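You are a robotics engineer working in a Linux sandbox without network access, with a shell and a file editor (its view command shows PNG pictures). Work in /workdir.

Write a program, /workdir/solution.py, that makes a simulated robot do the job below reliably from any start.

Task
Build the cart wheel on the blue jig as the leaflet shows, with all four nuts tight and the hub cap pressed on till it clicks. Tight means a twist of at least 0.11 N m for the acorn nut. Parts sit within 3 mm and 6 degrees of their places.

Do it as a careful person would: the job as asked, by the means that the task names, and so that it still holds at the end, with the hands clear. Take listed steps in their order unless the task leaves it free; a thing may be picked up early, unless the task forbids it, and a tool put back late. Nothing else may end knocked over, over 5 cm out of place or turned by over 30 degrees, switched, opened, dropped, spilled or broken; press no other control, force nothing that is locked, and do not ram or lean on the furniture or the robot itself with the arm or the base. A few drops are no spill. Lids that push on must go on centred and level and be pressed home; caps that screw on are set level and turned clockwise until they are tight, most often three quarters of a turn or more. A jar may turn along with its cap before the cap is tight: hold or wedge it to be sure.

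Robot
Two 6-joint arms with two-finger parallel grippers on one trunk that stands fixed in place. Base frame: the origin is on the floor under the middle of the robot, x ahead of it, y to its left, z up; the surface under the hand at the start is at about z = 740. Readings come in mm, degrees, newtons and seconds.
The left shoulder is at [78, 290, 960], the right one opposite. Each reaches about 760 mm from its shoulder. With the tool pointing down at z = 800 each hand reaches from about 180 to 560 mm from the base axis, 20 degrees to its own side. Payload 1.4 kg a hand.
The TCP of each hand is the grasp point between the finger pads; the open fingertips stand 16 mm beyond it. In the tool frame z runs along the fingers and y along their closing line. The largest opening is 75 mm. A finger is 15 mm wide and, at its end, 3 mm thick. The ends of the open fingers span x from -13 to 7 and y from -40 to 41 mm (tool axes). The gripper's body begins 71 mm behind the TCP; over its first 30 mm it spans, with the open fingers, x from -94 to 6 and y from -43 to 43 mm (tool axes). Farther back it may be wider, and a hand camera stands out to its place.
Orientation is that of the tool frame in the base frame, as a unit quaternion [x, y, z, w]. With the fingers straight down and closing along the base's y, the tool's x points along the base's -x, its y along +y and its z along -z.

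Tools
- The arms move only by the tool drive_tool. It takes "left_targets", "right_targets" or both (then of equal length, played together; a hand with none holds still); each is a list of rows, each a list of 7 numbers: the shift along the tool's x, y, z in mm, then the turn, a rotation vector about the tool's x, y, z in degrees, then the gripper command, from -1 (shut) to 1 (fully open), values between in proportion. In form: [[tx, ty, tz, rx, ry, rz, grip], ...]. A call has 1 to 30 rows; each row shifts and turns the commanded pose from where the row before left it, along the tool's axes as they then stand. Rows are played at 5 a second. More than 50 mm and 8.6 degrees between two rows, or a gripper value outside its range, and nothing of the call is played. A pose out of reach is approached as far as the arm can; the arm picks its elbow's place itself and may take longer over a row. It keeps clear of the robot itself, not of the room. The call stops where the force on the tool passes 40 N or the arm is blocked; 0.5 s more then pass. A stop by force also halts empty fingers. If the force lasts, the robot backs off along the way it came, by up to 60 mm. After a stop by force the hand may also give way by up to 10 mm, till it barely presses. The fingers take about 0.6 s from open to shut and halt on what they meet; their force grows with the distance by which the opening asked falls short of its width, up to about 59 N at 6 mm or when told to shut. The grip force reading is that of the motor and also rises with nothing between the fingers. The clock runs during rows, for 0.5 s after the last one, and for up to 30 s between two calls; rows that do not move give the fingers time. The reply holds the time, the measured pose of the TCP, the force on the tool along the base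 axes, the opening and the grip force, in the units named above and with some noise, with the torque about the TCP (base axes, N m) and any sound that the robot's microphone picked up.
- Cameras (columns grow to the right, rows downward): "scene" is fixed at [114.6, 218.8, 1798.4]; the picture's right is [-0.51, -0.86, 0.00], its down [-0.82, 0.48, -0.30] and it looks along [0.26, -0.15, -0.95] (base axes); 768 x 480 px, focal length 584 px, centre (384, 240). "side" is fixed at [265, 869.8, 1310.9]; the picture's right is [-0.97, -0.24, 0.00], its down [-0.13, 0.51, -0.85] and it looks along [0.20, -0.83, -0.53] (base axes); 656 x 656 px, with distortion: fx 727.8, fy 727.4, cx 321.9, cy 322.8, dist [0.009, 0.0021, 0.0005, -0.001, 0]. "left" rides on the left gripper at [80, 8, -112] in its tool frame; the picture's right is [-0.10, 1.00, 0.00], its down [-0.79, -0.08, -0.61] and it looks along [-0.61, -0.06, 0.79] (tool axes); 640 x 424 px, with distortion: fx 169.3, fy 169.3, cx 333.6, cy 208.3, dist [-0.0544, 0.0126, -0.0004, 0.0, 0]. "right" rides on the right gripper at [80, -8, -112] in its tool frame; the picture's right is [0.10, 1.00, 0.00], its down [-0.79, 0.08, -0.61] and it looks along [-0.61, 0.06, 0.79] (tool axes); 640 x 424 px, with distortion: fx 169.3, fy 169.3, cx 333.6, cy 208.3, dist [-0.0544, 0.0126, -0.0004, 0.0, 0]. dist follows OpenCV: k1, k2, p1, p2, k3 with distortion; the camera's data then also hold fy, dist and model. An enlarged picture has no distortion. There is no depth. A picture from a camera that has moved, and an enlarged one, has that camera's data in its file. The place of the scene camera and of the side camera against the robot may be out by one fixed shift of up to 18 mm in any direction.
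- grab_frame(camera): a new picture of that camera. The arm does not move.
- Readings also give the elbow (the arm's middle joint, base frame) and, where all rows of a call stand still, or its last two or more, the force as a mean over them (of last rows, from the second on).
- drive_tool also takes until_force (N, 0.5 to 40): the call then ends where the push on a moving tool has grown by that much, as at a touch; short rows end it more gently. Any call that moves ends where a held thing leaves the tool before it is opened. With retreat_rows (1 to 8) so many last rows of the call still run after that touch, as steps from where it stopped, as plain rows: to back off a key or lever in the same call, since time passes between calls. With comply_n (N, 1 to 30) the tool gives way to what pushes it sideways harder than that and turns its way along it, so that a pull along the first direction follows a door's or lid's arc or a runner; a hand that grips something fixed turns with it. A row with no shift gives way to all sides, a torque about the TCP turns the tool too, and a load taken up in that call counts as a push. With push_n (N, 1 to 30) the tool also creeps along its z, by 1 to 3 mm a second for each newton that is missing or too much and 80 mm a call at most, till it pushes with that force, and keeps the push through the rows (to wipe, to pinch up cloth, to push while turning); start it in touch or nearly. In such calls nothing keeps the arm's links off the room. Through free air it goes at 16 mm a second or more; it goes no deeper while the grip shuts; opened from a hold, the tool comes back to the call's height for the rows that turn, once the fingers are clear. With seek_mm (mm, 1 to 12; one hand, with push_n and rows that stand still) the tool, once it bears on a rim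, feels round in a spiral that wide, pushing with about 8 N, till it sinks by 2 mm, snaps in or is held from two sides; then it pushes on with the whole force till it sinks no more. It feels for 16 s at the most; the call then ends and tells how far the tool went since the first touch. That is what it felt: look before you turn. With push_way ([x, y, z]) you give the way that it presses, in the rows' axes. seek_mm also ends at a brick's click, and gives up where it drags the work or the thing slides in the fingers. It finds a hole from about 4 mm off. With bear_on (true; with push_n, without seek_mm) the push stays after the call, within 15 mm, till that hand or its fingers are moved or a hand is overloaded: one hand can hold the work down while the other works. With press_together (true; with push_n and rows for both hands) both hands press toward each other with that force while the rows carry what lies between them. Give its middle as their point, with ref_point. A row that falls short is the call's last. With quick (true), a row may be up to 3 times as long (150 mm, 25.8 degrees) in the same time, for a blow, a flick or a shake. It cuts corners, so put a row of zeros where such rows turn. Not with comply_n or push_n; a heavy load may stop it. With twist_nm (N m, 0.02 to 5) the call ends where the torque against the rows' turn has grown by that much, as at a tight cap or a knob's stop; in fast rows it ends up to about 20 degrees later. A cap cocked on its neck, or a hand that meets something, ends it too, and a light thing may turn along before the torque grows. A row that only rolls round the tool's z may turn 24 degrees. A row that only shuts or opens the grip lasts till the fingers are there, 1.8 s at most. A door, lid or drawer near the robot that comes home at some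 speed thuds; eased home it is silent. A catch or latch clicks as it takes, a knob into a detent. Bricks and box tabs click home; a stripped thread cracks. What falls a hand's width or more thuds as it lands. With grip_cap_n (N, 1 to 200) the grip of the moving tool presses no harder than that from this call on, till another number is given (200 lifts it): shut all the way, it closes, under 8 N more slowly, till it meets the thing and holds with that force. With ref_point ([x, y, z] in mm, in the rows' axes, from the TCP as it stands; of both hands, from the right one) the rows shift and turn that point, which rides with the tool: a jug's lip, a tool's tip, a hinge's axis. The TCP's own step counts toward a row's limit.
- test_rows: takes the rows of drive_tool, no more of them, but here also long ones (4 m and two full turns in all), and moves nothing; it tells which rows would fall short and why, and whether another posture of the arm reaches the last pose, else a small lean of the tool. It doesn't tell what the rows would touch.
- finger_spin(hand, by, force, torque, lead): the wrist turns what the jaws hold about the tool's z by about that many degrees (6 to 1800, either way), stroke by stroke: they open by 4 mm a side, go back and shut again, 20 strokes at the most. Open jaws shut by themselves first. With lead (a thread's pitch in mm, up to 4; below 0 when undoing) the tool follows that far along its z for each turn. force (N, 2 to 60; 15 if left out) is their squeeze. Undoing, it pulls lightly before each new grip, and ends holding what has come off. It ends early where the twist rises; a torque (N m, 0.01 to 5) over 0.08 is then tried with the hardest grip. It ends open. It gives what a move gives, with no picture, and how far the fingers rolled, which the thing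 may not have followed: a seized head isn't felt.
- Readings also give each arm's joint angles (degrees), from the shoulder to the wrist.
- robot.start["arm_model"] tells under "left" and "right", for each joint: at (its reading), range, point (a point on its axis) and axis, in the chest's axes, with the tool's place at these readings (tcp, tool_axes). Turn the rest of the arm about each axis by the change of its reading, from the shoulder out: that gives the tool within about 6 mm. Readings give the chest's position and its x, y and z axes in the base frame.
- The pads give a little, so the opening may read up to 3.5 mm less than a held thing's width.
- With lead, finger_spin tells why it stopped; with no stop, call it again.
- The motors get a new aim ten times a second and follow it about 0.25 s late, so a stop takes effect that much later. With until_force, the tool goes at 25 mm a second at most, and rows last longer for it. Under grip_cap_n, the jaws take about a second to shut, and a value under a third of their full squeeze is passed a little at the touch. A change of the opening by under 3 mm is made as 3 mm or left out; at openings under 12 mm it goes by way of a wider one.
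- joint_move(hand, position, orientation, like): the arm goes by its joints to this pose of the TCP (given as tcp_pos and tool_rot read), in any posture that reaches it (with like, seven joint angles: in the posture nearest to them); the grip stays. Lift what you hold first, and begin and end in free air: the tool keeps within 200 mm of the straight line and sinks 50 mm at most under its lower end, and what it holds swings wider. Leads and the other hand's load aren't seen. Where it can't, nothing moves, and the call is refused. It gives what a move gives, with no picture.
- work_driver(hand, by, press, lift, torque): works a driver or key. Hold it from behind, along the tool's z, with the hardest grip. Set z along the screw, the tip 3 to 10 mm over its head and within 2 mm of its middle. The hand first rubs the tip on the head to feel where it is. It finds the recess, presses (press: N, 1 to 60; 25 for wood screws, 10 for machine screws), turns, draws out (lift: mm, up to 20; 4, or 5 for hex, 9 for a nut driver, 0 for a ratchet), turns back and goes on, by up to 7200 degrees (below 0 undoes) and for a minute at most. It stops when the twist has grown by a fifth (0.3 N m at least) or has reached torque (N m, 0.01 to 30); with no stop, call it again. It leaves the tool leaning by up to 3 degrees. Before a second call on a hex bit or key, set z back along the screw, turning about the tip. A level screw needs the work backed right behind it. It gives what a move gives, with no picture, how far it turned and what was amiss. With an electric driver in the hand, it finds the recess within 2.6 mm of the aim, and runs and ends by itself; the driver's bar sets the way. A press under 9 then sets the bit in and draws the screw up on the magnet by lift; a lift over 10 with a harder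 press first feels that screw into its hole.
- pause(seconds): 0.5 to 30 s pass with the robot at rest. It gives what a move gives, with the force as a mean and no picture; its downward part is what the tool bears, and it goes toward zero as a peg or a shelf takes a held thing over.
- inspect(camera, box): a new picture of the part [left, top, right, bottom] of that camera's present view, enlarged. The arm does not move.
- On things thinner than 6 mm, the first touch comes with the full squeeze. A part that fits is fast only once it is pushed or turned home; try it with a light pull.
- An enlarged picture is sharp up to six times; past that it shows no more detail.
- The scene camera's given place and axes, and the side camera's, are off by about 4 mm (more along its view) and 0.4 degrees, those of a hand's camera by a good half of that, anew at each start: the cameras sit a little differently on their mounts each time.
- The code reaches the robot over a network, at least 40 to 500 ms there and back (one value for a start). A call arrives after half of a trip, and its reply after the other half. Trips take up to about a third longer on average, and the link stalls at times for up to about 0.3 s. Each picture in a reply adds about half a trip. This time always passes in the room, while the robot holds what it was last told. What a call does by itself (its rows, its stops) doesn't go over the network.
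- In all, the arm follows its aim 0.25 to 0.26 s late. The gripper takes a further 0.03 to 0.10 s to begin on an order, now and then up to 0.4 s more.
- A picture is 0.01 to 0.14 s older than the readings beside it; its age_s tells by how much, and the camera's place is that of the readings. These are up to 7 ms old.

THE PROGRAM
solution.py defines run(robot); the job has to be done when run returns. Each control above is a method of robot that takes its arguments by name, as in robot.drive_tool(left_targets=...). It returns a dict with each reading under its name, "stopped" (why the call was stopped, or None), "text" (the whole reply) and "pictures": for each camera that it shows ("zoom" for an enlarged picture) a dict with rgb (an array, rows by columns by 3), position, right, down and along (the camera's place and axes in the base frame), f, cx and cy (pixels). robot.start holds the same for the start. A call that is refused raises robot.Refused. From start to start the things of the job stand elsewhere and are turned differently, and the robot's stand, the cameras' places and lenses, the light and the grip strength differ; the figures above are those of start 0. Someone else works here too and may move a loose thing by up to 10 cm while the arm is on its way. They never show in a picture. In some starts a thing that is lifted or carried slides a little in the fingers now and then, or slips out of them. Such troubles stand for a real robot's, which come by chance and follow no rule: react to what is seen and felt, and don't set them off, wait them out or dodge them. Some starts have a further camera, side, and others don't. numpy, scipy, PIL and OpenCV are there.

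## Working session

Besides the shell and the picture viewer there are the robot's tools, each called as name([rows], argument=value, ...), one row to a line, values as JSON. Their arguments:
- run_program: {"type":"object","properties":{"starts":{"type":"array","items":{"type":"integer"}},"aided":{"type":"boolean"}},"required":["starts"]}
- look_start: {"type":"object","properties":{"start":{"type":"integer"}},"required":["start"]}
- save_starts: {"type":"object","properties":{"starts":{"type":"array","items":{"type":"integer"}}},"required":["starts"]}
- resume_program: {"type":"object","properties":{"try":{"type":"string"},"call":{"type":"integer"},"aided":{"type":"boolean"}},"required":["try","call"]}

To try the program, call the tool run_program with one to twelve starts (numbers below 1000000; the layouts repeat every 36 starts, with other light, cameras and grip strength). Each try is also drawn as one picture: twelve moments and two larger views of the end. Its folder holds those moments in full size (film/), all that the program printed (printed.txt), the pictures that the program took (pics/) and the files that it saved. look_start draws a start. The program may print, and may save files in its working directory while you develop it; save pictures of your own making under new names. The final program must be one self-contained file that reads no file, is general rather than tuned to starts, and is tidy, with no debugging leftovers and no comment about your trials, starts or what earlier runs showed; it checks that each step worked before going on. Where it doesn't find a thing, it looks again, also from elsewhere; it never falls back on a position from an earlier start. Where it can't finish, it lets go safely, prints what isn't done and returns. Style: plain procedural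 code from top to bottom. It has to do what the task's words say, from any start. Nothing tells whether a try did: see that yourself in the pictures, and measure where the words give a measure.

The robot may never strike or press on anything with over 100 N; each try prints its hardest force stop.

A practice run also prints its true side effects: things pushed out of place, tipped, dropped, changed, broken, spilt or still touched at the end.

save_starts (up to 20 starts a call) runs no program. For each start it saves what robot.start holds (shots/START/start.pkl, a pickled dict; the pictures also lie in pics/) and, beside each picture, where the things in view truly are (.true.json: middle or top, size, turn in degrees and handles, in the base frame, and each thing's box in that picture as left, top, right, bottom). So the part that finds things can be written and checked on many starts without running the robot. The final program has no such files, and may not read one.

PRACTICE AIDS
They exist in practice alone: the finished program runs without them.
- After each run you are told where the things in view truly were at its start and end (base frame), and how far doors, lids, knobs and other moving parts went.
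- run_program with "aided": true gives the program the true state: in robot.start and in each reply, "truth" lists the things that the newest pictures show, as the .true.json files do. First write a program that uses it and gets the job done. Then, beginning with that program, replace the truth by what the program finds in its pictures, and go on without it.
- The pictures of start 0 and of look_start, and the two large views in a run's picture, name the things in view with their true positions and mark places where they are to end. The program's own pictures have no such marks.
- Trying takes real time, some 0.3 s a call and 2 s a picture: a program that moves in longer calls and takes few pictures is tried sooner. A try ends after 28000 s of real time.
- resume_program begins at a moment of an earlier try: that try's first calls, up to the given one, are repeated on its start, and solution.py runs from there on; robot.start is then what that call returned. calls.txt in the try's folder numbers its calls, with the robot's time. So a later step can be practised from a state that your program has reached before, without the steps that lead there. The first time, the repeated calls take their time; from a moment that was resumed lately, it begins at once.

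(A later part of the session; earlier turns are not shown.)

```bash
cd /workdir; echo == 69; W=400 ./lg 061_start69 | grep "missing"; W=170 ./lg 061_start69 | grep -v "sight\| line \|lead \|grasp washer\|stroke\| nut [0-9-]" | awk '/STEP 14/{p=1} p' | grep -v "identify\|on wheel" | head -40;  W=200 ./lg 061_start69 | awk '/STEP 14/{p=1} p' | grep identify | grep "0\.[5-9]" | head -20; W=200 ./lg 061_start69 | awk '/STEP 0/{exit} 1' | grep identify | grep "'nut'" | awk '$4<-190' | head -30
```

```text
== 69
[115|160s] missing [] [('tyr', (454.0), (285.0)), ('bol', (340.0), (127.0)), ('bol', (386.0), (-27.0)), ('bol', (420.0), (62.0)), ('upp', (397.0), (457.0)), ('low', (398.0), (511.0)), ('nut', (415.0), (246.0)), ('red', (420.0), (-190.0)), ('sea', (460.0), (-376.0)), ('bol', (491.0), (-66.0)), ('nut', (574.0), (-259.0)), ('nut', (454.0), (-304.0)), ('nut', (557.0), (-372.0)), ('spa', (549.0), (510.
[846|1091s] STEP 14 ('nut', (28.28, -28.28))
[849|1095s] WASHER True [0.72 -0.3 -0.18 -0.03 -0.27 -71.47] 0.89 21
[849|1095s] grasp nut ((0.1034034938595969), 'left', (-9.547025336822074), 30, 0)
[851|1098s] find_again failed 0.04
[867|1129s] WASHER True [0.77 -0.44 -0.15 -0.24 0.1 -71.47] 0.86 21
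[867|1129s] grasp nut ((-0.4189329018937198), 'right', (0.42196927796089767), 36, 0)
[869|1133s] grasp nut ((-0.4804674992193865), 'right', (1.3603349636732531), 36, 0)
[874|1140s] at grasp [0.25 -0.12 0.08]
[875|1141s] closed 12.90 [-0.99 -0.12 -0.12] [-1.3 -0.4 2.5]
[877|1143s] in hand 12.90 0.66 77 [-0.12 0.01 -0.87 0.06 0.15 -0.23] [0.2 -0.3 -3.4]
[890|1158s] enter [0.32 -0.29 7.13 -1.09 0.66 -0.46] [-6.9 -2.9 2.3]
[895|1166s] pulled 80 20 [-0.3 -0.21 6.98 -0.23 0.52 -60.87]
[903|1175s] RESTS nut [-0.31 -0.06 6.71 -0.2 0.47 0.6] 0.78
[903|1175s] plan ((-0.11386739722552908), 'left', 30, (-10), (-70))
[1045|1411s] lifted False
[1116|1532s] lifted True
[1117|1534s] CHECKPOINT 15 real 2346 cpu 113
[1117|1534s] STEP 15 ('nut', (28.28, 28.28))
[1120|1537s] WASHER True [-0.55 0.35 -0.16 -0.21 -0.26 -41.58] 0.91 22
[1120|1537s] grasp fallen nut ((-38.13398506572392), 'left', (-80.51982079546343), 42, 0)
[1122|1543s] find_again failed 0.35
[1194|1682s] UNSURE [('left', 0.8219271898269653, 399), ('right', 0.1261892318725586, 424)]
[1194|1682s] WASHER True [-0.31 0.43 -0.5 -0.2 0.1 -41.58] 0.88 17
[1194|1682s] grasp nut ((-33.475260591719206), 'left', (-72.06825458098254), 54, 0)
[1196|1688s] find_again failed 0.17
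[1272|1836s] WASHER True [-0.46 0.46 -0.07 -0.29 0.26 -41.58] 0.96 23
[1272|1836s] grasp fallen nut ((-55.924366367209586), 'left', (-87.19397887461167), 54, 0)
[1272|1836s] TROUBLE no hand can take the fallen nut
[1272|1836s] CHECKPOINT trouble real 2765 cpu 281
TROUBLE 15 Trouble('no hand can take the fallen nut')
[858|1103s] identify [625.78 152.36 752.] [('lower bearing', 0.2, 73), ('upper bearing', 0.31, 97), ('nut', 0.49, 37), ('bolt', 0.33, 41), ('fallen nut', 0.61, 51)]
[864|1124s] identify [488.81 154.1 752.] [('lower bearing', 0.46, 22), ('upper bearing', 0.35, 24), ('nut', 0.18, 21), ('bolt', 0.13, 22), ('fallen nut', 0.75, 8)]
[1138|1582s] identify [470.73 169.48 752.] [('lower bearing', 0.04, 99), ('upper bearing', 0.05, 98), ('nut', 0.11, 64), ('bolt', 0.09, 58), ('fallen nut', 0.07, 58)]
[1149|1605s] identify [287.7 130.78 752.] [('lower bearing', 0.1, 91), ('upper bearing', 0.12, 102), ('nut', 0.28, 58), ('bolt', 0.28, 44), ('fallen nut', 0.29, 68)]
[1157|1615s] identify [674.12 180.82 752.] [('lower bearing', 0.14, 76), ('upper bearing', 0.17, 100), ('nut', 0.07, 41), ('bolt', 0.09, 42), ('fallen nut', 0.24, 40)]
[1168|1625s] identify [300.91 -89.8 752.] [('lower bearing', 0.08, 71), ('upper bearing', 0.07, 84), ('nut', 0.2, 53), ('bolt', 0.24, 44), ('fallen nut', 0.29, 68)]
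[1169|1625s] identify [604.92 160.56 752.] [('lower bearing', 0.17, 30), ('upper bearing', 0.3, 14), ('nut', 0.0, 0), ('bolt', 0.0, 0), ('fallen nut', 0.4, 21)]
[1171|1640s] identify [604.92 160.56 752.] [('lower bearing', 0.05, 160), ('upper bearing', 0.08, 209), ('nut', 0.15, 92), ('bolt', 0.1, 79), ('fallen nut', 0.13, 109)]
[1188|1658s] identify [553.41 152.34 752.] [('lower bearing', 0.16, 58), ('upper bearing', 0.16, 68), ('nut', 0.33, 18), ('bolt', 0.16, 33), ('fallen nut', 0.52, 27)]
[1190|1673s] identify [553.41 152.34 752.] [('lower bearing', 0.09, 43), ('upper bearing', 0.11, 51), ('nut', 0.91, 11), ('bolt', 0.78, 9), ('fallen nut', 0.87, 11)]
[1238|1779s] identify [700.68 258.78 752.] [('lower bearing', 0.1, 90), ('upper bearing', 0.14, 117), ('nut', 0.06, 53), ('bolt', 0.1, 43), ('fallen nut', 0.29, 53)]
[1248|1793s] identify [483.06 -50.84 752.] [('lower bearing', 0.04, 72), ('upper bearing', 0.04, 50), ('nut', 0.1, 60), ('bolt', 0.1, 31), ('fallen nut', 0.09, 34)]
[1257|1802s] identify [660.88 252.81 752.] [('lower bearing', 0.18, 73), ('upper bearing', 0.21, 95), ('nut', 0.14, 37), ('bolt', 0.11, 42), ('fallen nut', 0.26, 37)]
[1268|1826s] identify [433.38 137.36 752.] [('lower bearing', 0.22, 132), ('upper bearing', 0.19, 190), ('nut', 0.22, 77), ('bolt', 0.3, 82), ('fallen nut', 0.59, 30)]
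[78|106s] identify [577.07 -258.25 752.] [('lower bearing', 0.2, 83), ('upper bearing', 0.18, 105), ('nut', 0.69, 42), ('bolt', 0.41, 43)]
[79|106s] identify [618.81 -317.87 752.] [('lower bearing', 0.13, 47), ('upper bearing', 0.13, 79), ('nut', 0.32, 42), ('bolt', 0.21, 42)]
[80|106s] identify [453.85 -305.95 752.] [('lower bearing', 0.17, 91), ('upper bearing', 0.18, 110), ('nut', 0.53, 58), ('bolt', 0.47, 44)]
[82|106s] identify [565.15 -373.52 752.] [('lower bearing', 0.21, 78), ('upper bearing', 0.18, 100), ('nut', 0.46, 43), ('bolt', 0.43, 42)]
[83|106s] identify [312.74 -379.48 752.] [('lower bearing', 0.15, 86), ('upper bearing', 0.08, 109), ('nut', 0.23, 45), ('bolt', 0.33, 44)]
[85|106s] identify [296.84 -190.67 752.] [('lower bearing', 0.13, 109), ('upper bearing', 0.11, 104), ('nut', 0.24, 54), ('bolt', 0.25, 50)]
[87|116s] identify [453.85 -305.95 752.] [('lower bearing', 0.2, 151), ('upper bearing', 0.14, 197), ('nut', 0.76, 93), ('bolt', 0.36, 69)]
[89|121s] identify [565.15 -373.52 752.] [('lower bearing', 0.17, 156), ('upper bearing', 0.14, 197), ('nut', 0.82, 94), ('bolt', 0.4, 66)]
```

```bash
cd /workdir; echo == 70; W=170 ./lg 061_start70 | grep -v "sight\| line \|identify\|lead " | awk '/STEP 11/{p=1} p' | head -75
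```

```text
== 70
[606|739s] STEP 11 ('washer', (28.28, 28.28))
[606|739s] grasp washer ((-7.087663597545916), 'left', (-55.395040791487205), 48, 0)
[608|745s] find_again washer 0.86 68 [4.48 -1.59 -3.89 0.01 -0.16 -0.]
[608|745s] grasp washer ((-7.155187413504571), 'left', (-55.395040791487205), 48, 0)
[613|750s] find_again washer 0.84 62 [-0.06 0.97 2.04 0.04 0.11 0.]
[617|754s] find_again washer 0.84 62 [-0.67 -0.16 -0.94 0.03 0.13 -0.]
[623|760s] at grasp [0.14 0.4 1.66]
[625|764s] closed 17.70 [0.4 0.84 2.64] [3.6 0.6 -0.5]
[627|766s] in hand 17.70 0.90 46 [0.57 -0.91 2.1 0.27 0.17 0.01] [1. 0.1 -2.4]
[629|771s] ASIDE [514.75 502.96 740. 0. 0. 24.05] 261 -2.25 [-24.85 43.7 102.95 -3.51 88.04 -2.15]
[632|779s] touch 4 0.99
[638|787s] grasp washer ((-6.160030539562891), 'left', (25), 42, 0)
[640|791s] find_again washer 0.86 70 [-1.07 -2.07 -2.16 0.34 0.08 0.]
[640|791s] grasp washer ((-6.154411104919671), 'left', (25), 42, 0)
[642|794s] find_again washer 0.88 69 [0.27 -0.16 0.79 0.38 0.2 -0.]
[645|796s] find_again washer 0.83 70 [0.03 0.09 0.77 0.27 0.26 0.]
[649|800s] find_again washer 0.92 70 [-0.49 -0.13 -0.73 0.46 0.57 0.]
[649|800s] landed [1.06 -0.3 -0.18]
[649|800s] at grasp [1.06 -0.3 -0.18]
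[650|802s] closed 16.70 [0.73 -1.23 0.04] [-3. -0.7 3.5]
[652|804s] in hand 16.70 0.90 57 [0.46 0.25 0.8 0.03 -0.27 -0.] [-1.4 0.2 -4.5]
[653|810s] >> stopped in row 27 (left hand): the held thing left the tool; the commanded pose is now the measured one
[653|810s] SLIP [534.98 53.1 831.03]
[666|821s] RESTS washer [0.47 2.54 43.73 -0.04 0.21 0.23] 0.36
[669|824s] on wheel [(array([535., 57., 787.]), 0.62, 16), (array([535., 57., 787.]), 0.53, 19)]
[673|829s] on wheel [(array([579., 23., 795.]), 0.57, 18), (array([579., 23., 795.]), 0.57, 18)]
[677|835s] on wheel []
[725|914s] grasp washer ((-6.5355525690712755), 'left', (-55.395040791487205), 48, 0)
[727|919s] find_again washer 0.95 64 [6.63 -1.25 -2.15 0.37 0.17 0.]
[727|919s] grasp washer ((-6.714998022178618), 'left', (-55.395040791487205), 48, 0)
[729|922s] find_again washer 0.79 66 [-0.07 -0.7 -0.49 -0.52 -0.03 0.]
[731|923s] find_again washer 0.82 62 [0.1 0.59 -0.09 -0.46 -0.39 -0.]
[737|930s] at grasp [0.52 -0.14 1.52]
[739|934s] closed 17.00 [0.46 -0.4 1.28] [-2.7 -0.7 -0.5]
[741|936s] in hand 17.00 0.88 43 [0.77 -1.14 1.01 0.1 0.01 0.] [0.4 -0.1 -1.8]
[743|941s] ASIDE [389.44 148.82 740. 0. 0. -24.65] 262 -2.25 [23.59 24.57 140.39 -21.71 88.05 -2.15]
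[744|945s] >> heard: thud
[744|945s] >> stopped in row 11 (left hand): the held thing left the tool; the commanded pose is now the measured one
[792|1017s] grasp washer ((-7.652704749654747), 'left', (-25), 24, 0)
[794|1023s] find_again washer 0.88 67 [1. -2.49 -1.44 -0.03 -0.02 0.]
[794|1023s] grasp washer ((-7.478947333932539), 'left', (-20), 24, 0)
[796|1025s] find_again washer 0.89 76 [0.67 -0.79 0.49 0.07 0.04 0.]
[798|1027s] find_again washer 0.96 78 [-0.22 0.09 0.2 0.1 0.09 0.]
[801|1030s] find_again washer 0.93 80 [-0.64 0.26 0.04 0.09 0.16 0.]
[801|1030s] landed [0.25 -0.13 0.6]
[801|1030s] at grasp [0.25 -0.13 0.6]
[802|1032s] closed 16.70 [0.08 -0.22 0.61] [-3.3 0.6 8.8]
[804|1034s] in hand 16.70 0.93 66 [0.17 -0.09 -0.33 -0.03 -0.05 0.] [0.3 0. -3.5]
[814|1048s] enter [1.36 -0.39 14.52 0.31 0.24 -0.19] [-0.2 0.8 3.5]
[817|1052s] enter [3.78 -1.68 10.56 1.22 0.96 -0.19] [-2.7 0.6 4.7]
[837|1066s] enter [-1.25 0.53 8.61 1.32 1.48 0.76] [-2.8 0.6 0.8]
[840|1070s] enter [-1.19 0.8 2.88 0.61 0.76 0.75] [-2.4 0.6 3.7]
[848|1078s] RESTS washer [-0.62 0.11 0.51 0.2 -0.57 0.72] 0.79
[848|1078s] CHECKPOINT 12 real 1401 cpu 77
[848|1078s] STEP 12 ('washer', (-28.28, -28.28))
[848|1078s] grasp washer ((-7.700050458299668), 'left', (-55.395040791487205), 48, 0)
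[850|1083s] find_again washer 0.93 67 [2.93 -0.37 -2.87 0.23 0.08 -0.]
[850|1083s] grasp washer ((-7.8034294144250484), 'left', (-55.395040791487205), 48, 0)
[853|1087s] find_again washer 0.83 64 [0.65 -0.96 0.74 0.03 0.03 0.]
[856|1089s] find_again washer 0.86 62 [0.14 0.55 -0.03 -0. -0.09 -0.]
[862|1095s] at grasp [-0.18 -0.57 1.38]
[864|1100s] closed 17.00 [-0.17 -0.59 1.37] [0.1 0.7 0.6]
[866|1102s] in hand 16.70 0.52 76 [-0.42 0.54 1.18 0.52 0.35 0.01] [-0.9 -0.2 -2.5]
[868|1107s] ASIDE [390.34 147.73 740. 0. 0. -24.75] 267 -2.25 [24.04 24.74 140.07 -21.56 88.05 -2.15]
[871|1115s] touch 5.22 2.94
[872|1117s] touch 5 0.33
[920|1184s] grasp washer ((-4.426802500952099), 'left', (-20), 18, 0)
[922|1190s] find_again washer 0.87 68 [-0.02 -0.97 -0.96 0.09 0.04 -0.]
[922|1190s] grasp washer ((-4.42135391573339), 'left', (-20), 18, 0)
[924|1192s] find_again washer 0.92 78 [0.97 -0.82 -0.09 0.05 -0.03 0.]
[926|1193s] find_again washer 0.96 80 [-0.06 -0.11 0.57 -0.04 0.01 0.]
[930|1197s] find_again washer 0.88 81 [-0.5 0.35 -0.48 0.02 0.12 -0.]
[930|1197s] landed [-0.22 0.02 0.62]
[930|1197s] at grasp [-0.22 0.02 0.62]
[931|1200s] closed 17.00 [-0.37 0.39 0.76] [-2.9 1.2 5.8]
```

```bash
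cd /workdir; for r in 04 05 06; do cat runs/${r}*_start*/printed.txt 2>/dev/null; done | grep "slipped" | sort | uniq -c | sort -rn; for d in runs/052_* runs/053_* runs/058_* runs/061_*; do awk -v d=${d#runs/} '/STEP/{s=$4} /left the tool/{print d, s, $1}' $d/log.txt; done | tr '\n' ';'; echo; W=150 ./lg 061_start1028 | awk '/STEP 11/{p=1} p' | grep identify | awk '{gsub(/\[/,"",$3)} $3>600' | head -12; echo; W=170 ./lg 061_start70 | awk '/\[744/{p=1} /\[792/{exit} p' | grep identify | head -12;  W=170 ./lg 061_start69 | grep "identify \[41[0-9]\.[0-9]* 24"; python dev/stats.py 061 | cut -c1-200; grep -h squeeze runs/061_start33/log.txt | head -8
```

```text
     14 the washer has slipped out of the fingers
      3 the white rim half has slipped out of the fingers
      3 the red rim half has slipped out of the fingers
      2 the upper bearing has slipped out of the fingers
      2 the spacer has slipped out of the fingers
      1 the tyre has slipped out of the fingers
      1 the lower bearing has slipped out of the fingers
052_start39 ('red [400|663s];052_start41 ('spacer', [348|457s];052_start52 ('washer', [661|873s];052_start55 ('white [560|670s];053_start72 bolt [317|603s];058_start121 ('white [528|938s];058_start122 ('red [334|457s];058_start125 ('washer', [653|984s];061_start1028 ('washer', [565|744s];061_start1028 ('washer', [582|768s];061_start1041 ('washer', [733|1103s];061_start34 ('washer', [743|901s];061_start70 ('lower [258|328s];061_start70 ('washer', [653|810s];061_start70 ('washer', [744|945s];
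[587|776s] identify 669.35 226.8 759.] [('seal', 0.3, 61), ('spacer', 0.44, 52), ('washer', 0.94, 22)]
[588|776s] identify 636.41 141.54 759.] [('seal', 0.18, 83), ('spacer', 0.16, 66), ('washer', 0.38, 36)]
[590|780s] identify 636.41 141.54 759.] [('seal', 0.12, 137), ('spacer', 0.11, 110), ('washer', 0.14, 60)]
[593|783s] identify 671.86 227.2 759.] [('seal', 0.26, 68), ('spacer', 0.42, 57), ('washer', 0.81, 31)]
[705|932s] identify 636.94 146.53 759.] [('seal', 0.18, 80), ('spacer', 0.1, 60), ('washer', 0.24, 34)]
[708|935s] identify 636.63 142.72 759.] [('seal', 0.23, 85), ('spacer', 0.15, 66), ('washer', 0.32, 36)]
[715|945s] identify 636.7 139. 759.] [('seal', 0.21, 77), ('spacer', 0.19, 60), ('washer', 0.42, 34)]
[717|949s] identify 636.7 139. 759.] [('seal', 0.14, 135), ('spacer', 0.12, 108), ('washer', 0.27, 56)]
[722|956s] identify 630.59 132.68 759.] [('seal', 0.13, 72), ('spacer', 0.18, 58), ('washer', 0.3, 32)]
[769|1037s] identify 654.51 145.39 742.] [('seal', 0.2, 77), ('spacer', 0.14, 60), ('washer', 0.37, 32)]
[773|1044s] identify 630.5 133.25 759.] [('seal', 0.16, 71), ('spacer', 0.2, 58), ('washer', 0.28, 32)]
[782|1065s] identify 638.18 141.71 759.] [('seal', 0.22, 83), ('spacer', 0.13, 65), ('washer', 0.26, 36)]

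[749|951s] identify [308.92 197.77 742.] [('seal', 0.2, 85), ('spacer', 0.33, 66), ('washer', 0.72, 36)]
== bolt 48 find 0.61/0.90/1.00 hand 0.75/0.90/1.00 rest 0.71/0.82/0.90 z -0.05/0.03/0.16 time 47/75 enter 2/4 push 0/1 press 0/0 lost ['69:177']
      33:203 hand 0.88 [-0.2 -0.6 -3.1 0.3 0. -0.9]
== lower bearing 12 find 0.88/0.92/0.98 hand 0.86/0.91/0.97 rest 0.81/0.88/0.92 z 0.33/0.40/0.56 time 72/96 enter 2/2 push 13/13 press 0/0 lost ['70:243']
== spacer 12 find 0.77/0.86/0.98 hand 0.46/0.78/0.91 rest 0.77/0.82/0.87 z -0.24/-0.09/0.01 time 52/68 enter 2/2 push 1/1 press 0/0 lost []
      1041:396 hand 0.49 [ 1.9 0.9 0. 0.2 -0.6 0. ]
      34:329 hand 0.46 [-2.6 -0.6 2.3 -0.3 1.1 -0. ]
== red rim half 12 find 0.82/0.94/0.98 hand 0.64/0.85/0.91 rest 0.92/0.94/0.96 z 0.08/0.12/0.25 time 48/70 enter 2/2 push 1/1 press 0/0 lost ['34:354']
== upper bearing 12 find 0.91/0.94/0.96 hand 0.87/0.93/0.95 rest 0.87/0.92/0.97 z 1.32/6.21/7.29 time 78/170 enter 2/2 push 13/16 press 1/5 lost []
== tyre 12 find 0.89/0.97/0.99 hand 0.37/0.97/0.99 rest 0.91/0.95/0.98 z -0.37/-0.25/-0.10 time 46/82 enter 2/2 push 1/1 press 0/0 lost ['1042:486']
      1032:454 hand 0.37 [ 0. 0. 0. -0. -0. -0.]
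      1032:472 hand 0.58 [ 4.7 2.7 -1. 3.5 -4.4 0.3]
      1035:505 hand 0.96 [ 6.4 3.2 -2.3 3.1 -3.6 0.4]
      1038:453 hand 0.99 [ 4.2 1.7 -0.4 0. 0. 0. ]
      1040:455 hand 0.97 [ 5.4 0.4 2. -2.1 -3.4 -0.7]
      1041:545 hand 0.98 [ 5. 2.2 0.5 1. 0.3 -0. ]
      1042:500 hand 0.95 [ 4.6 2. 2.4 -1.6 -0.7 -0. ]
      1043:448 hand 0.75 [ 4. -0.9 3.6 0.7 -0.9 0. ]
      33:524 hand 0.98 [ 2.6 2.3 -3. 1.9 1.1 0.4]
      34:477 hand 0.96 [ 4.9 1.2 -0.1 -0.6 -2.4 -0. ]
      69:571 hand 0.99 [ 4.8 2.2 -0.7 1.1 0.3 -0. ]
      70:474 hand 0.98 [ 6.4 2.8 -0.3 2. -3.4 0.3]
== white rim half 12 find 0.87/0.93/0.96 hand 0.90/0.95/0.97 rest 0.94/0.95/0.99 z -0.50/-0.24/-0.03 time 53/112 enter 1/2 push 1/1 press 0/0 lost []
      1028:487 hand 0.92 [ 2.8 -2.7 -5.2 -1.2 2.9 -5. ]
      1032:523 hand 0.94 [ 2.8 -3.8 -4.9 -2.5 1.9 -2.6]
      1035:546 hand 0.95 [-0.8 2. -4.8 -1.5 3.2 1.7]
      1038:495 hand 0.95 [-0.8 2.6 -5.9 -0.9 3.7 1.6]
      1040:495 hand 0.94 [ 2.1 -3.1 -6.3 -2.5 3.3 -3.8]
      1041:588 hand 0.96 [ 2.1 -3.6 -2.4 -0.3 1.3 -3.7]
      1042:545 hand 0.96 [-0.7 3.6 -3.8 -0.6 2.4 2.7]
      1043:528 hand 0.96 [-0.5 4.3 -4.7 -0.4 2.9 3.3]
      33:562 hand 0.96 [ 2.1 -3.4 -2.8 -0.8 1.2 -4.3]
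      34:521 hand 0.9 [-0.7 3.8 -4.3 -0.5 2.7 2.5]
      69:618 hand 0.93 [ 2. -3.1 -2. 0.1 1. -3.6]
      70:520 hand 0.97 [-0.7 2.7 -3.8 -0.9 2.5 1.5]
== washer 46 find 0.48/0.88/0.97 hand 0.52/0.91/1.00 rest 0.36/0.90/1.00 z -1.00/-0.19/43.73 time 82/339 enter 2/5 push 0/4 press 0/0 lost ['1028:702', '70:1032']
      1040:605 hand 0.95 [-0. -0.1 3.2 0. -0.1 0. ]
      33:753 hand 0.67 [ 2.9 2.1 3.2 -0.4 0.6 -0. ]
      34:797 hand 0.96 [ 1.9 -2.7 0.2 -0.1 -0.1 -0. ]
      70:666 rest 0.36 [ 0.5 2.5 43.7 -0. 0.2 0.2]
== nut 37 find 0.48/0.78/0.93 hand 0.51/0.74/0.96 rest 0.71/0.77/0.88 z 5.93/6.75/7.08 time 315/450 enter 1/2 push 0/0 press 0/0 lost ['1038:1037', '34:848', '69:851', '69:1122', '69:1196']
== seal 9 find 0.83/0.89/1.00 hand 0.72/0.76/0.77 rest 0.89/0.93/0.97 z 0.00/0.28/0.82 time 56/71 enter 1/2 push 7/19 press 0/0 lost []
== cap 9 find 0.78/0.96/1.00 hand 0.73/0.81/1.00 rest 0.88/0.93/0.96 z 1.27/1.32/1.43 time 63/86 enter 1/2 push 1/1 press 1/1 lost []
```

```bash
cd /workdir && ls && wc -l src/* && cat final.sh st lg && cat src/p6_survey.py
```

```text
__pycache__
build.sh
dev
final.sh
lg
pics
runs
sheet.py
shots
solution.py
src
st
start0
v
    53 src/dbg.py
    94 src/p1_geom.py
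   302 src/p2_arm.py
   263 src/p3_vision.py
   159 src/p4_shapes.py
   170 src/p5_setup.py
   245 src/p6_survey.py
   366 src/p7_pick.py
   613 src/p8_place.py
  2265 total
#!/bin/bash
cd /workdir; cat src/p[0-9]*.py | grep -v '  #D$' > solution.py; python -m py_compile solution.py && grep -n "dbg\|DEV" solution.py; wc -l solution.py
#!/bin/bash
# st UPTO [run/state] : builds the stepwise program; prints the call to resume from
cd /workdir; (echo "UPTO=$1; FROM='$2'"; cat dev/steps.py) > /tmp/e.py; ./build.sh /tmp/e.py
[ -n "$2" ] && python -c "import pickle;print('call',pickle.load(open('runs/$2.pkl','rb'))[2])"; true
#!/bin/bash
# lg [run] : log of the newest (or given) run, squeezed
r=${1:-$(ls -t /workdir/runs | head -1)}; cat /workdir/runs/$r/log.txt | sed 's/  */ /g; s/\[ /[/g; s/ \]/]/g; s/np.float64//g; s/np.int64//g' | cut -c1-${W:-260}; tail -n 6 /workdir/runs/$r/printed.txt

# ---------------------------------------------------------------- finding the parts

# how many there are, their colour, the height of their face, their radii, their turn of symmetry
Kind = namedtuple('Kind', 'count colour face inner outer symmetry')
KINDS = {
    'tyre': Kind(1, 'dark', 40, 68, 100, 0),
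    'red rim half': Kind(1, 'red', 30, 0, 66, 90),
    'white rim half': Kind(1, 'white', 10, 20, 68, 90),
    'cap': Kind(1, 'dark', 20, 0, 20, 0),
    'seal': Kind(1, 'yellow', 7, 7, 16, 0),
    'lower bearing': Kind(1, 'metal', 10, 6, 16, 0),
    'upper bearing': Kind(1, 'metal', 10, 6, 16, 0),
    'spacer': Kind(1, 'yellow', 16, 0, 10, 0),
    'washer': Kind(4, 'yellow', 2, 0, 9, 0),
    'nut': Kind(4, 'metal', 12, 0, 7, 60),
    'bolt': Kind(4, 'metal', 10, 0, 7, 60),
    'fallen spacer': Kind(0, 'yellow', 12, 0, 14, 180),
    'fallen nut': Kind(0, 'metal', 9, 0, 11, 360),
    'fallen bolt': Kind(0, 'metal', 7, 0, 11, 360),
}
LOOKOUTS = [(410, 230, 5), (410, 420, 5), (410, 50, 8), (540, 380, 22), (540, 170, 22), (330, 330, 0), (330, 110, 0),
            (480, 520, 15), (520, 20, 25), (600, 280, 30), (570, 460, 28)]
CELL = 2.0
RIDGE = 17.0    # height of the narrow rail that the washers lie on


def tones(rgb):
    """Brightness, redness and blueness, all as logarithms."""
    r, g, b = np.moveaxis(np.log(rgb.astype('f4') + 10), -1, 0)
    return np.stack([(r + g + b) / 3, r - g, b - g], -1)


def colour_share(tone, colour):
    """How much tones, taken against that of the wood, are of the colour (0 to 1)."""
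    def above(value, level, width):
        return np.clip((value - level) / width + 0.5, 0, 1)
    light, red, blue = np.moveaxis(tone, -1, 0)
    grey = above(blue - red, 0.3, 0.2)
    return {'dark': grey * above(-light, 0.35, 0.3),
            'white': grey * above(light, 0.1, 0.2),
            'metal': np.maximum(grey, above(-light, 0.8, 0.3)),
            'red': above(red, 0.25, 0.2) * above(blue, 0.1, 0.2),
            'yellow': above(-blue, 0.2, 0.16),
            'wood': above(-abs(blue), -0.22, 0.1) * above(-abs(red), -0.14, 0.08)}[colour]


def wood_tone(view):
    tone = tones(view['rgb'][::4, ::4]).reshape(-1, 3)
    warm = (tone[:, 1] > 0.08) & (tone[:, 1] < 0.45) & (tone[:, 2] < -0.15)
    return np.median(tone[warm] if warm.sum() > 200 else tone, axis=0)


def silhouette_mask(view, things):
    """The parts of the picture that these things, the fingers and the palm cover."""
    mask = np.zeros(view['rgb'].shape[:2], 'u1')
    bodies = [apply(view['pose'], p) for part in FINGER for p in both_fingers(part, view['width'])]
    bodies.append(apply(view['pose'], PALM * [1, 1, 0] + [0, 0, -71]))
    for thing in things:
        if thing['kind'] == 'jig':
            bodies.append(apply(thing['pose'], np.vstack([PLATE, corners(4, 172, 0.0), corners(4, 80, 60.0)])))
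        for x, y, inner, outer, low, high in thing['shape']['tubes']:
            rims = [corners(16, 2 * r, z) + [x, y, 0] for r in (max(inner - 2.5, 0), outer + 2.5) for z in (low, high)]
            bodies += [np.vstack(pair) for pair in loop(apply(body_of(thing), np.stack(rims, 1)))]
    for body in bodies:
        seen = apply(inv(eye_of(view)), body)
        if seen[:, 2].min() > 10:
            cv2.fillConvexPoly(mask, cv2.convexHull(pixels(view, seen).astype('i4')), 1)
    return cv2.dilate(mask, np.ones((3, 3)))


def table_map(view, known):
    """The picture as a map of the table: the cells' places, their tones against the wood, how much they look like
    wood, and which are in view. Overexposed wood is known by its lack of blue alone."""
    eye, cells = eye_of(view), np.arange(-380, 380, CELL)
    ground = np.stack(np.meshgrid(cells + eye[0, 3] + 80, cells + eye[1, 3], [TABLE + 10], indexing='ij'), -1)[:, :, 0]
    spots = pixels(view, apply(inv(eye), ground))
    rgb = sample(cv2.GaussianBlur(view['rgb'], (0, 0), 0.7).astype('f4'), spots)
    tone = tones(rgb) - wood_tone(view)
    wood = np.maximum(colour_share(tone, 'wood'), (rgb[..., 0] > 248) & (rgb[..., 2] < 0.88 * rgb[..., 1]))
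    plain = (wood > 0.5) & (tone[..., 0] > -0.55) & in_picture(view, spots)
    plain = cv2.morphologyEx(plain.astype('u1'), cv2.MORPH_OPEN, np.ones((7, 7)))
    _, labels, stats, _ = cv2.connectedComponentsWithStats(plain)
    table = np.zeros(plain.shape, 'u1')
    if len(stats) > 1:
        largest = labels == 1 + stats[1:, cv2.CC_STAT_AREA].argmax()
        cv2.fillConvexPoly(table, cv2.convexHull(cv2.findNonZero(largest.astype('u1'))), 1)
    return ground, tone, wood, table * (sample(silhouette_mask(view, known), spots) == 0).astype('f4')


def on_ray(view, point, height):
    """Where the ray from the view's eye to the point is at that height over the table."""
    eye = eye_of(view)[:3, 3]
    return eye + (point - eye) * (eye[2] - TABLE - height) / (eye[2] - point[2])


def find_rail():
    """The row in which the washers lie, as a frame with its y along the row."""
    row = [thing['pose'][:3, 3] for thing in world['loose'] if thing['kind'] == 'washer']
    rails = [pose(rz(wrap(np.arctan2(a[0] - b[0], b[1] - a[1]) / RAD, 180)), a)
             for a, b in itertools.combinations(row, 2)]
    world['rail'] = min(rails, key=lambda rail: np.minimum(abs(apply(inv(rail), row)[:, 0]), 10).sum(), default=None)


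def by_rail(point, distance):
    return world['rail'] is None or (abs(apply(inv(world['rail']), point)[:2]) < [distance, 150]).all()


def standing_at(view, spot, kind):
    """Where a part stands whose face the view shows in line with the spot."""
    face = KINDS[kind].face
    foot = RIDGE if kind == 'washer' and by_rail(on_ray(view, spot, RIDGE + face), 12) else 0
    return on_ray(view, spot, foot + face) - [0, 0, face]


def candidates(view, kind, known):
    """Places on the table where the picture has the kind's colour in about its size, best first."""
    _, colour, face, inner, outer, _ = KINDS[kind]
    ground, tone, wood, open_ground = table_map(view, known)
    radius = np.hypot(*np.meshgrid(*[np.arange(-int(outer / CELL) - 14, int(outer / CELL) + 15) * CELL] * 2))
    body, around = (radius >= inner) & (radius <= outer), (radius >= outer + 9) & (radius <= outer + 22)

    def mean(values, area, least):
        kernel = (area / area.sum()).astype('f4')
        return (cv2.filter2D((values * open_ground).astype('f4'), -1, kernel)
                / np.maximum(cv2.filter2D(open_ground, -1, kernel), least))
    share = colour_share(tone, colour)
    if colour == 'metal':
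        usual = cv2.medianBlur(np.clip(128 + 64 * tone, 0, 255).astype('u1'), 2 * int(outer) + 1) / 64 - 2
        share = np.clip(norm((tone - usual) * [1, 2, 2], axis=-1) / 0.3 - 0.3, 0, 1)
    score = mean(share, body, 0.9) - 1.5 * mean(share, around, 0.5)
    score *= mean(wood, around, 0.3) > 0.55
    score *= (norm(ground - ground.mean((0, 1)), axis=-1) < 260) & (ground[..., 0] > 270) & (abs(ground[..., 1]) < 630)
    peaks = (score > (0.2 if outer < 12 else 0.35)) & (score == cv2.dilate(score, np.ones((11, 11))))
    best = sorted(np.argwhere(peaks), key=lambda at: -score[at[0], at[1]])[:9]
    return [standing_at(view, ground[i, j], kind) + [0, 0, face] for i, j in best]


def locate(views, thing, reach, screens=(), turn=None, rise=6):
    """Corrects the pose of an upright thing, which lies within reach, rise and turn of where it is thought to be."""
    size, symmetry = KINDS[thing['kind']].outer, KINDS[thing['kind']].symmetry
    turn = symmetry / 2 if turn is None else turn
    start, eye = thing['pose'], eye_of(views[0])
    ray = unit(start[:3, 3] - eye[:3, 3])
    depth = apply(inv(eye), start[:3, 3])[2]
    step, far = max(2.2 * depth / views[0]['f'], reach / 28), np.hypot(reach, rise)
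    shifts = across_grid(views[0], start[:3, 3], far, step)[:, None] + grid((ray, far, step * depth / (size + 5)))
    slack = min(step * depth / (size + 5) / 2, far)
    shifts = shifts[(norm(shifts[..., :2], axis=-1) < reach + slack) & (abs(shifts[..., 2]) < rise + slack)]
    trials = []
    for yaw in np.arange(-turn, turn + 0.1, 4 if size > 50 else 10) if symmetry else [0]:
        thing['pose'] = start @ pose(rz(yaw))
        step_by, score = best_shift(views, [thing], shifts, screens)
        trials.append((score, step_by @ thing['pose']))
    thing['pose'] = max(trials, key=lambda trial: trial[0])[1]
    spread = [3, 3, rise / 2, 0.7, 0.7, 6 if symmetry else 0]
    fit(views, [thing], [(thing, spread)], screens, reaches=(7, 4, 3, 3, 2, 2))
    return thing['match']


def identify(hand, spot, like, wanted):
    """The part that best explains a picture of the spot, of those that look somewhat like that kind; and by how much.
    The wanted kind may also lie on its side."""
    like = KINDS[like]
    view, trials = look(hand, spot, 3.4 * like.outer + 30), [{'kind': None, 'match': 0}]
    for kind, own in KINDS.items():
        similar = own.colour == like.colour and 0.35 < own.outer / like.outer < 2.8
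        if view and similar and (own.count or upright(kind) == wanted):
            foot = standing_at(view, spot, kind)
            thing = thing_of(kind, shift(*foot))
            locate([view], thing, 8 + own.outer / 5, everything(), rise=8)
            trials.append({**thing, 'pose': stood(thing, foot[2])})
    dbg('identify', spot, [(t['kind'], round(t['match'], 2), t['count']) for t in trials[1:]])  #D
    best = max(trials, key=lambda thing: thing['match'])
    return best, best['match'] - max((thing['match'] for thing in trials if thing['kind'] != best['kind']), default=0)


def everything():
    return [world['jig'], *world['built'], *world['loose']]


def upright(kind):
    return FALLEN.get(kind, kind)


def missing():
    have = [upright(thing['kind']) for thing in everything() + [arm['held'] for arm in arms.values() if arm['held']]]
    return [kind for kind in KINDS if have.count(kind) < KINDS[kind].count]


def is_new(spot):
    return all(norm(spot[:2] - thing['pose'][:2, 3]) > 14 for thing in world['loose'])


def stood(thing, level):
    """The pose of a thing that has been measured, set upright on that level."""
    return pose(rz(yaw_of(thing['pose'])), (*thing['pose'][:2, 3], level))


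def note(thing):
    if upright(thing['kind']) in missing() and is_new(thing['pose'][:3, 3]):
        world['loose'].append(thing)


def forget(thing):
    for things in ('loose', 'built'):
        world[things] = [other for other in world[things] if other is not thing]


def scan(hand, checked, wanted):
    """Adds the missing parts that the hand's camera sees from where it is. Doubtful ones get a closer look."""
    view, tried, doubts = picture_of(hand, [90, 0, 550, 305]), [], []
    for kind, (_, colour, _, _, outer, _) in KINDS.items():
        for spot in candidates(view, kind, everything()) if kind in missing() else []:
            untried = all(norm(spot[:2] - at) > 14 or was != (colour, outer) for at, was in tried)
            if kind in missing() and is_new(spot) and untried:
                tried.append((spot[:2], (colour, outer)))
                thing, margin = identify(hand, spot, kind, wanted)
                if thing['match'] > (0.62 if outer < 50 else 0.5) and margin > 0.1:
                    note(thing)
                elif thing['match'] > 0.38:
                    doubts.append((thing['match'], spot, kind))
    for _, spot, kind in sorted(doubts, key=lambda doubt: -doubt[0]):
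        above = np.array([spot[0] - 10, spot[1], TABLE + 95])
        target = within_reach(hand, above, heading(hand, above), 18)
        if kind in missing() and is_new(spot) and merit(hand, target, 75, everything()) > -30:
            if sum(norm(spot[:2] - at) < 14 for at in checked) < 2:
                checked.append(spot[:2])
                travel(hand, target, 75)
                thing, _ = identify(hand, spot, kind, wanted)
                if thing['match'] > 0.55:
                    note(thing)


def survey(near=None, wanted=None):
    """Looks over the table from one lookout after the other, until nothing wanted is missing."""
    spots = [(hand, np.array([x, y * SIDE[hand], TABLE + 225]), tilt) for x, y, tilt in LOOKOUTS for hand in SIDE]
    if near is not None:
        spots.sort(key=lambda spot: norm(spot[1][:2] - near[:2]))
    checked = []
    for hand, spot, tilt in spots:
        if not any(kind == wanted or wanted is None for kind in missing()):
            return
        travel(hand, within_reach(hand, spot, 0, tilt), 75)
        scan(hand, checked, wanted)
```

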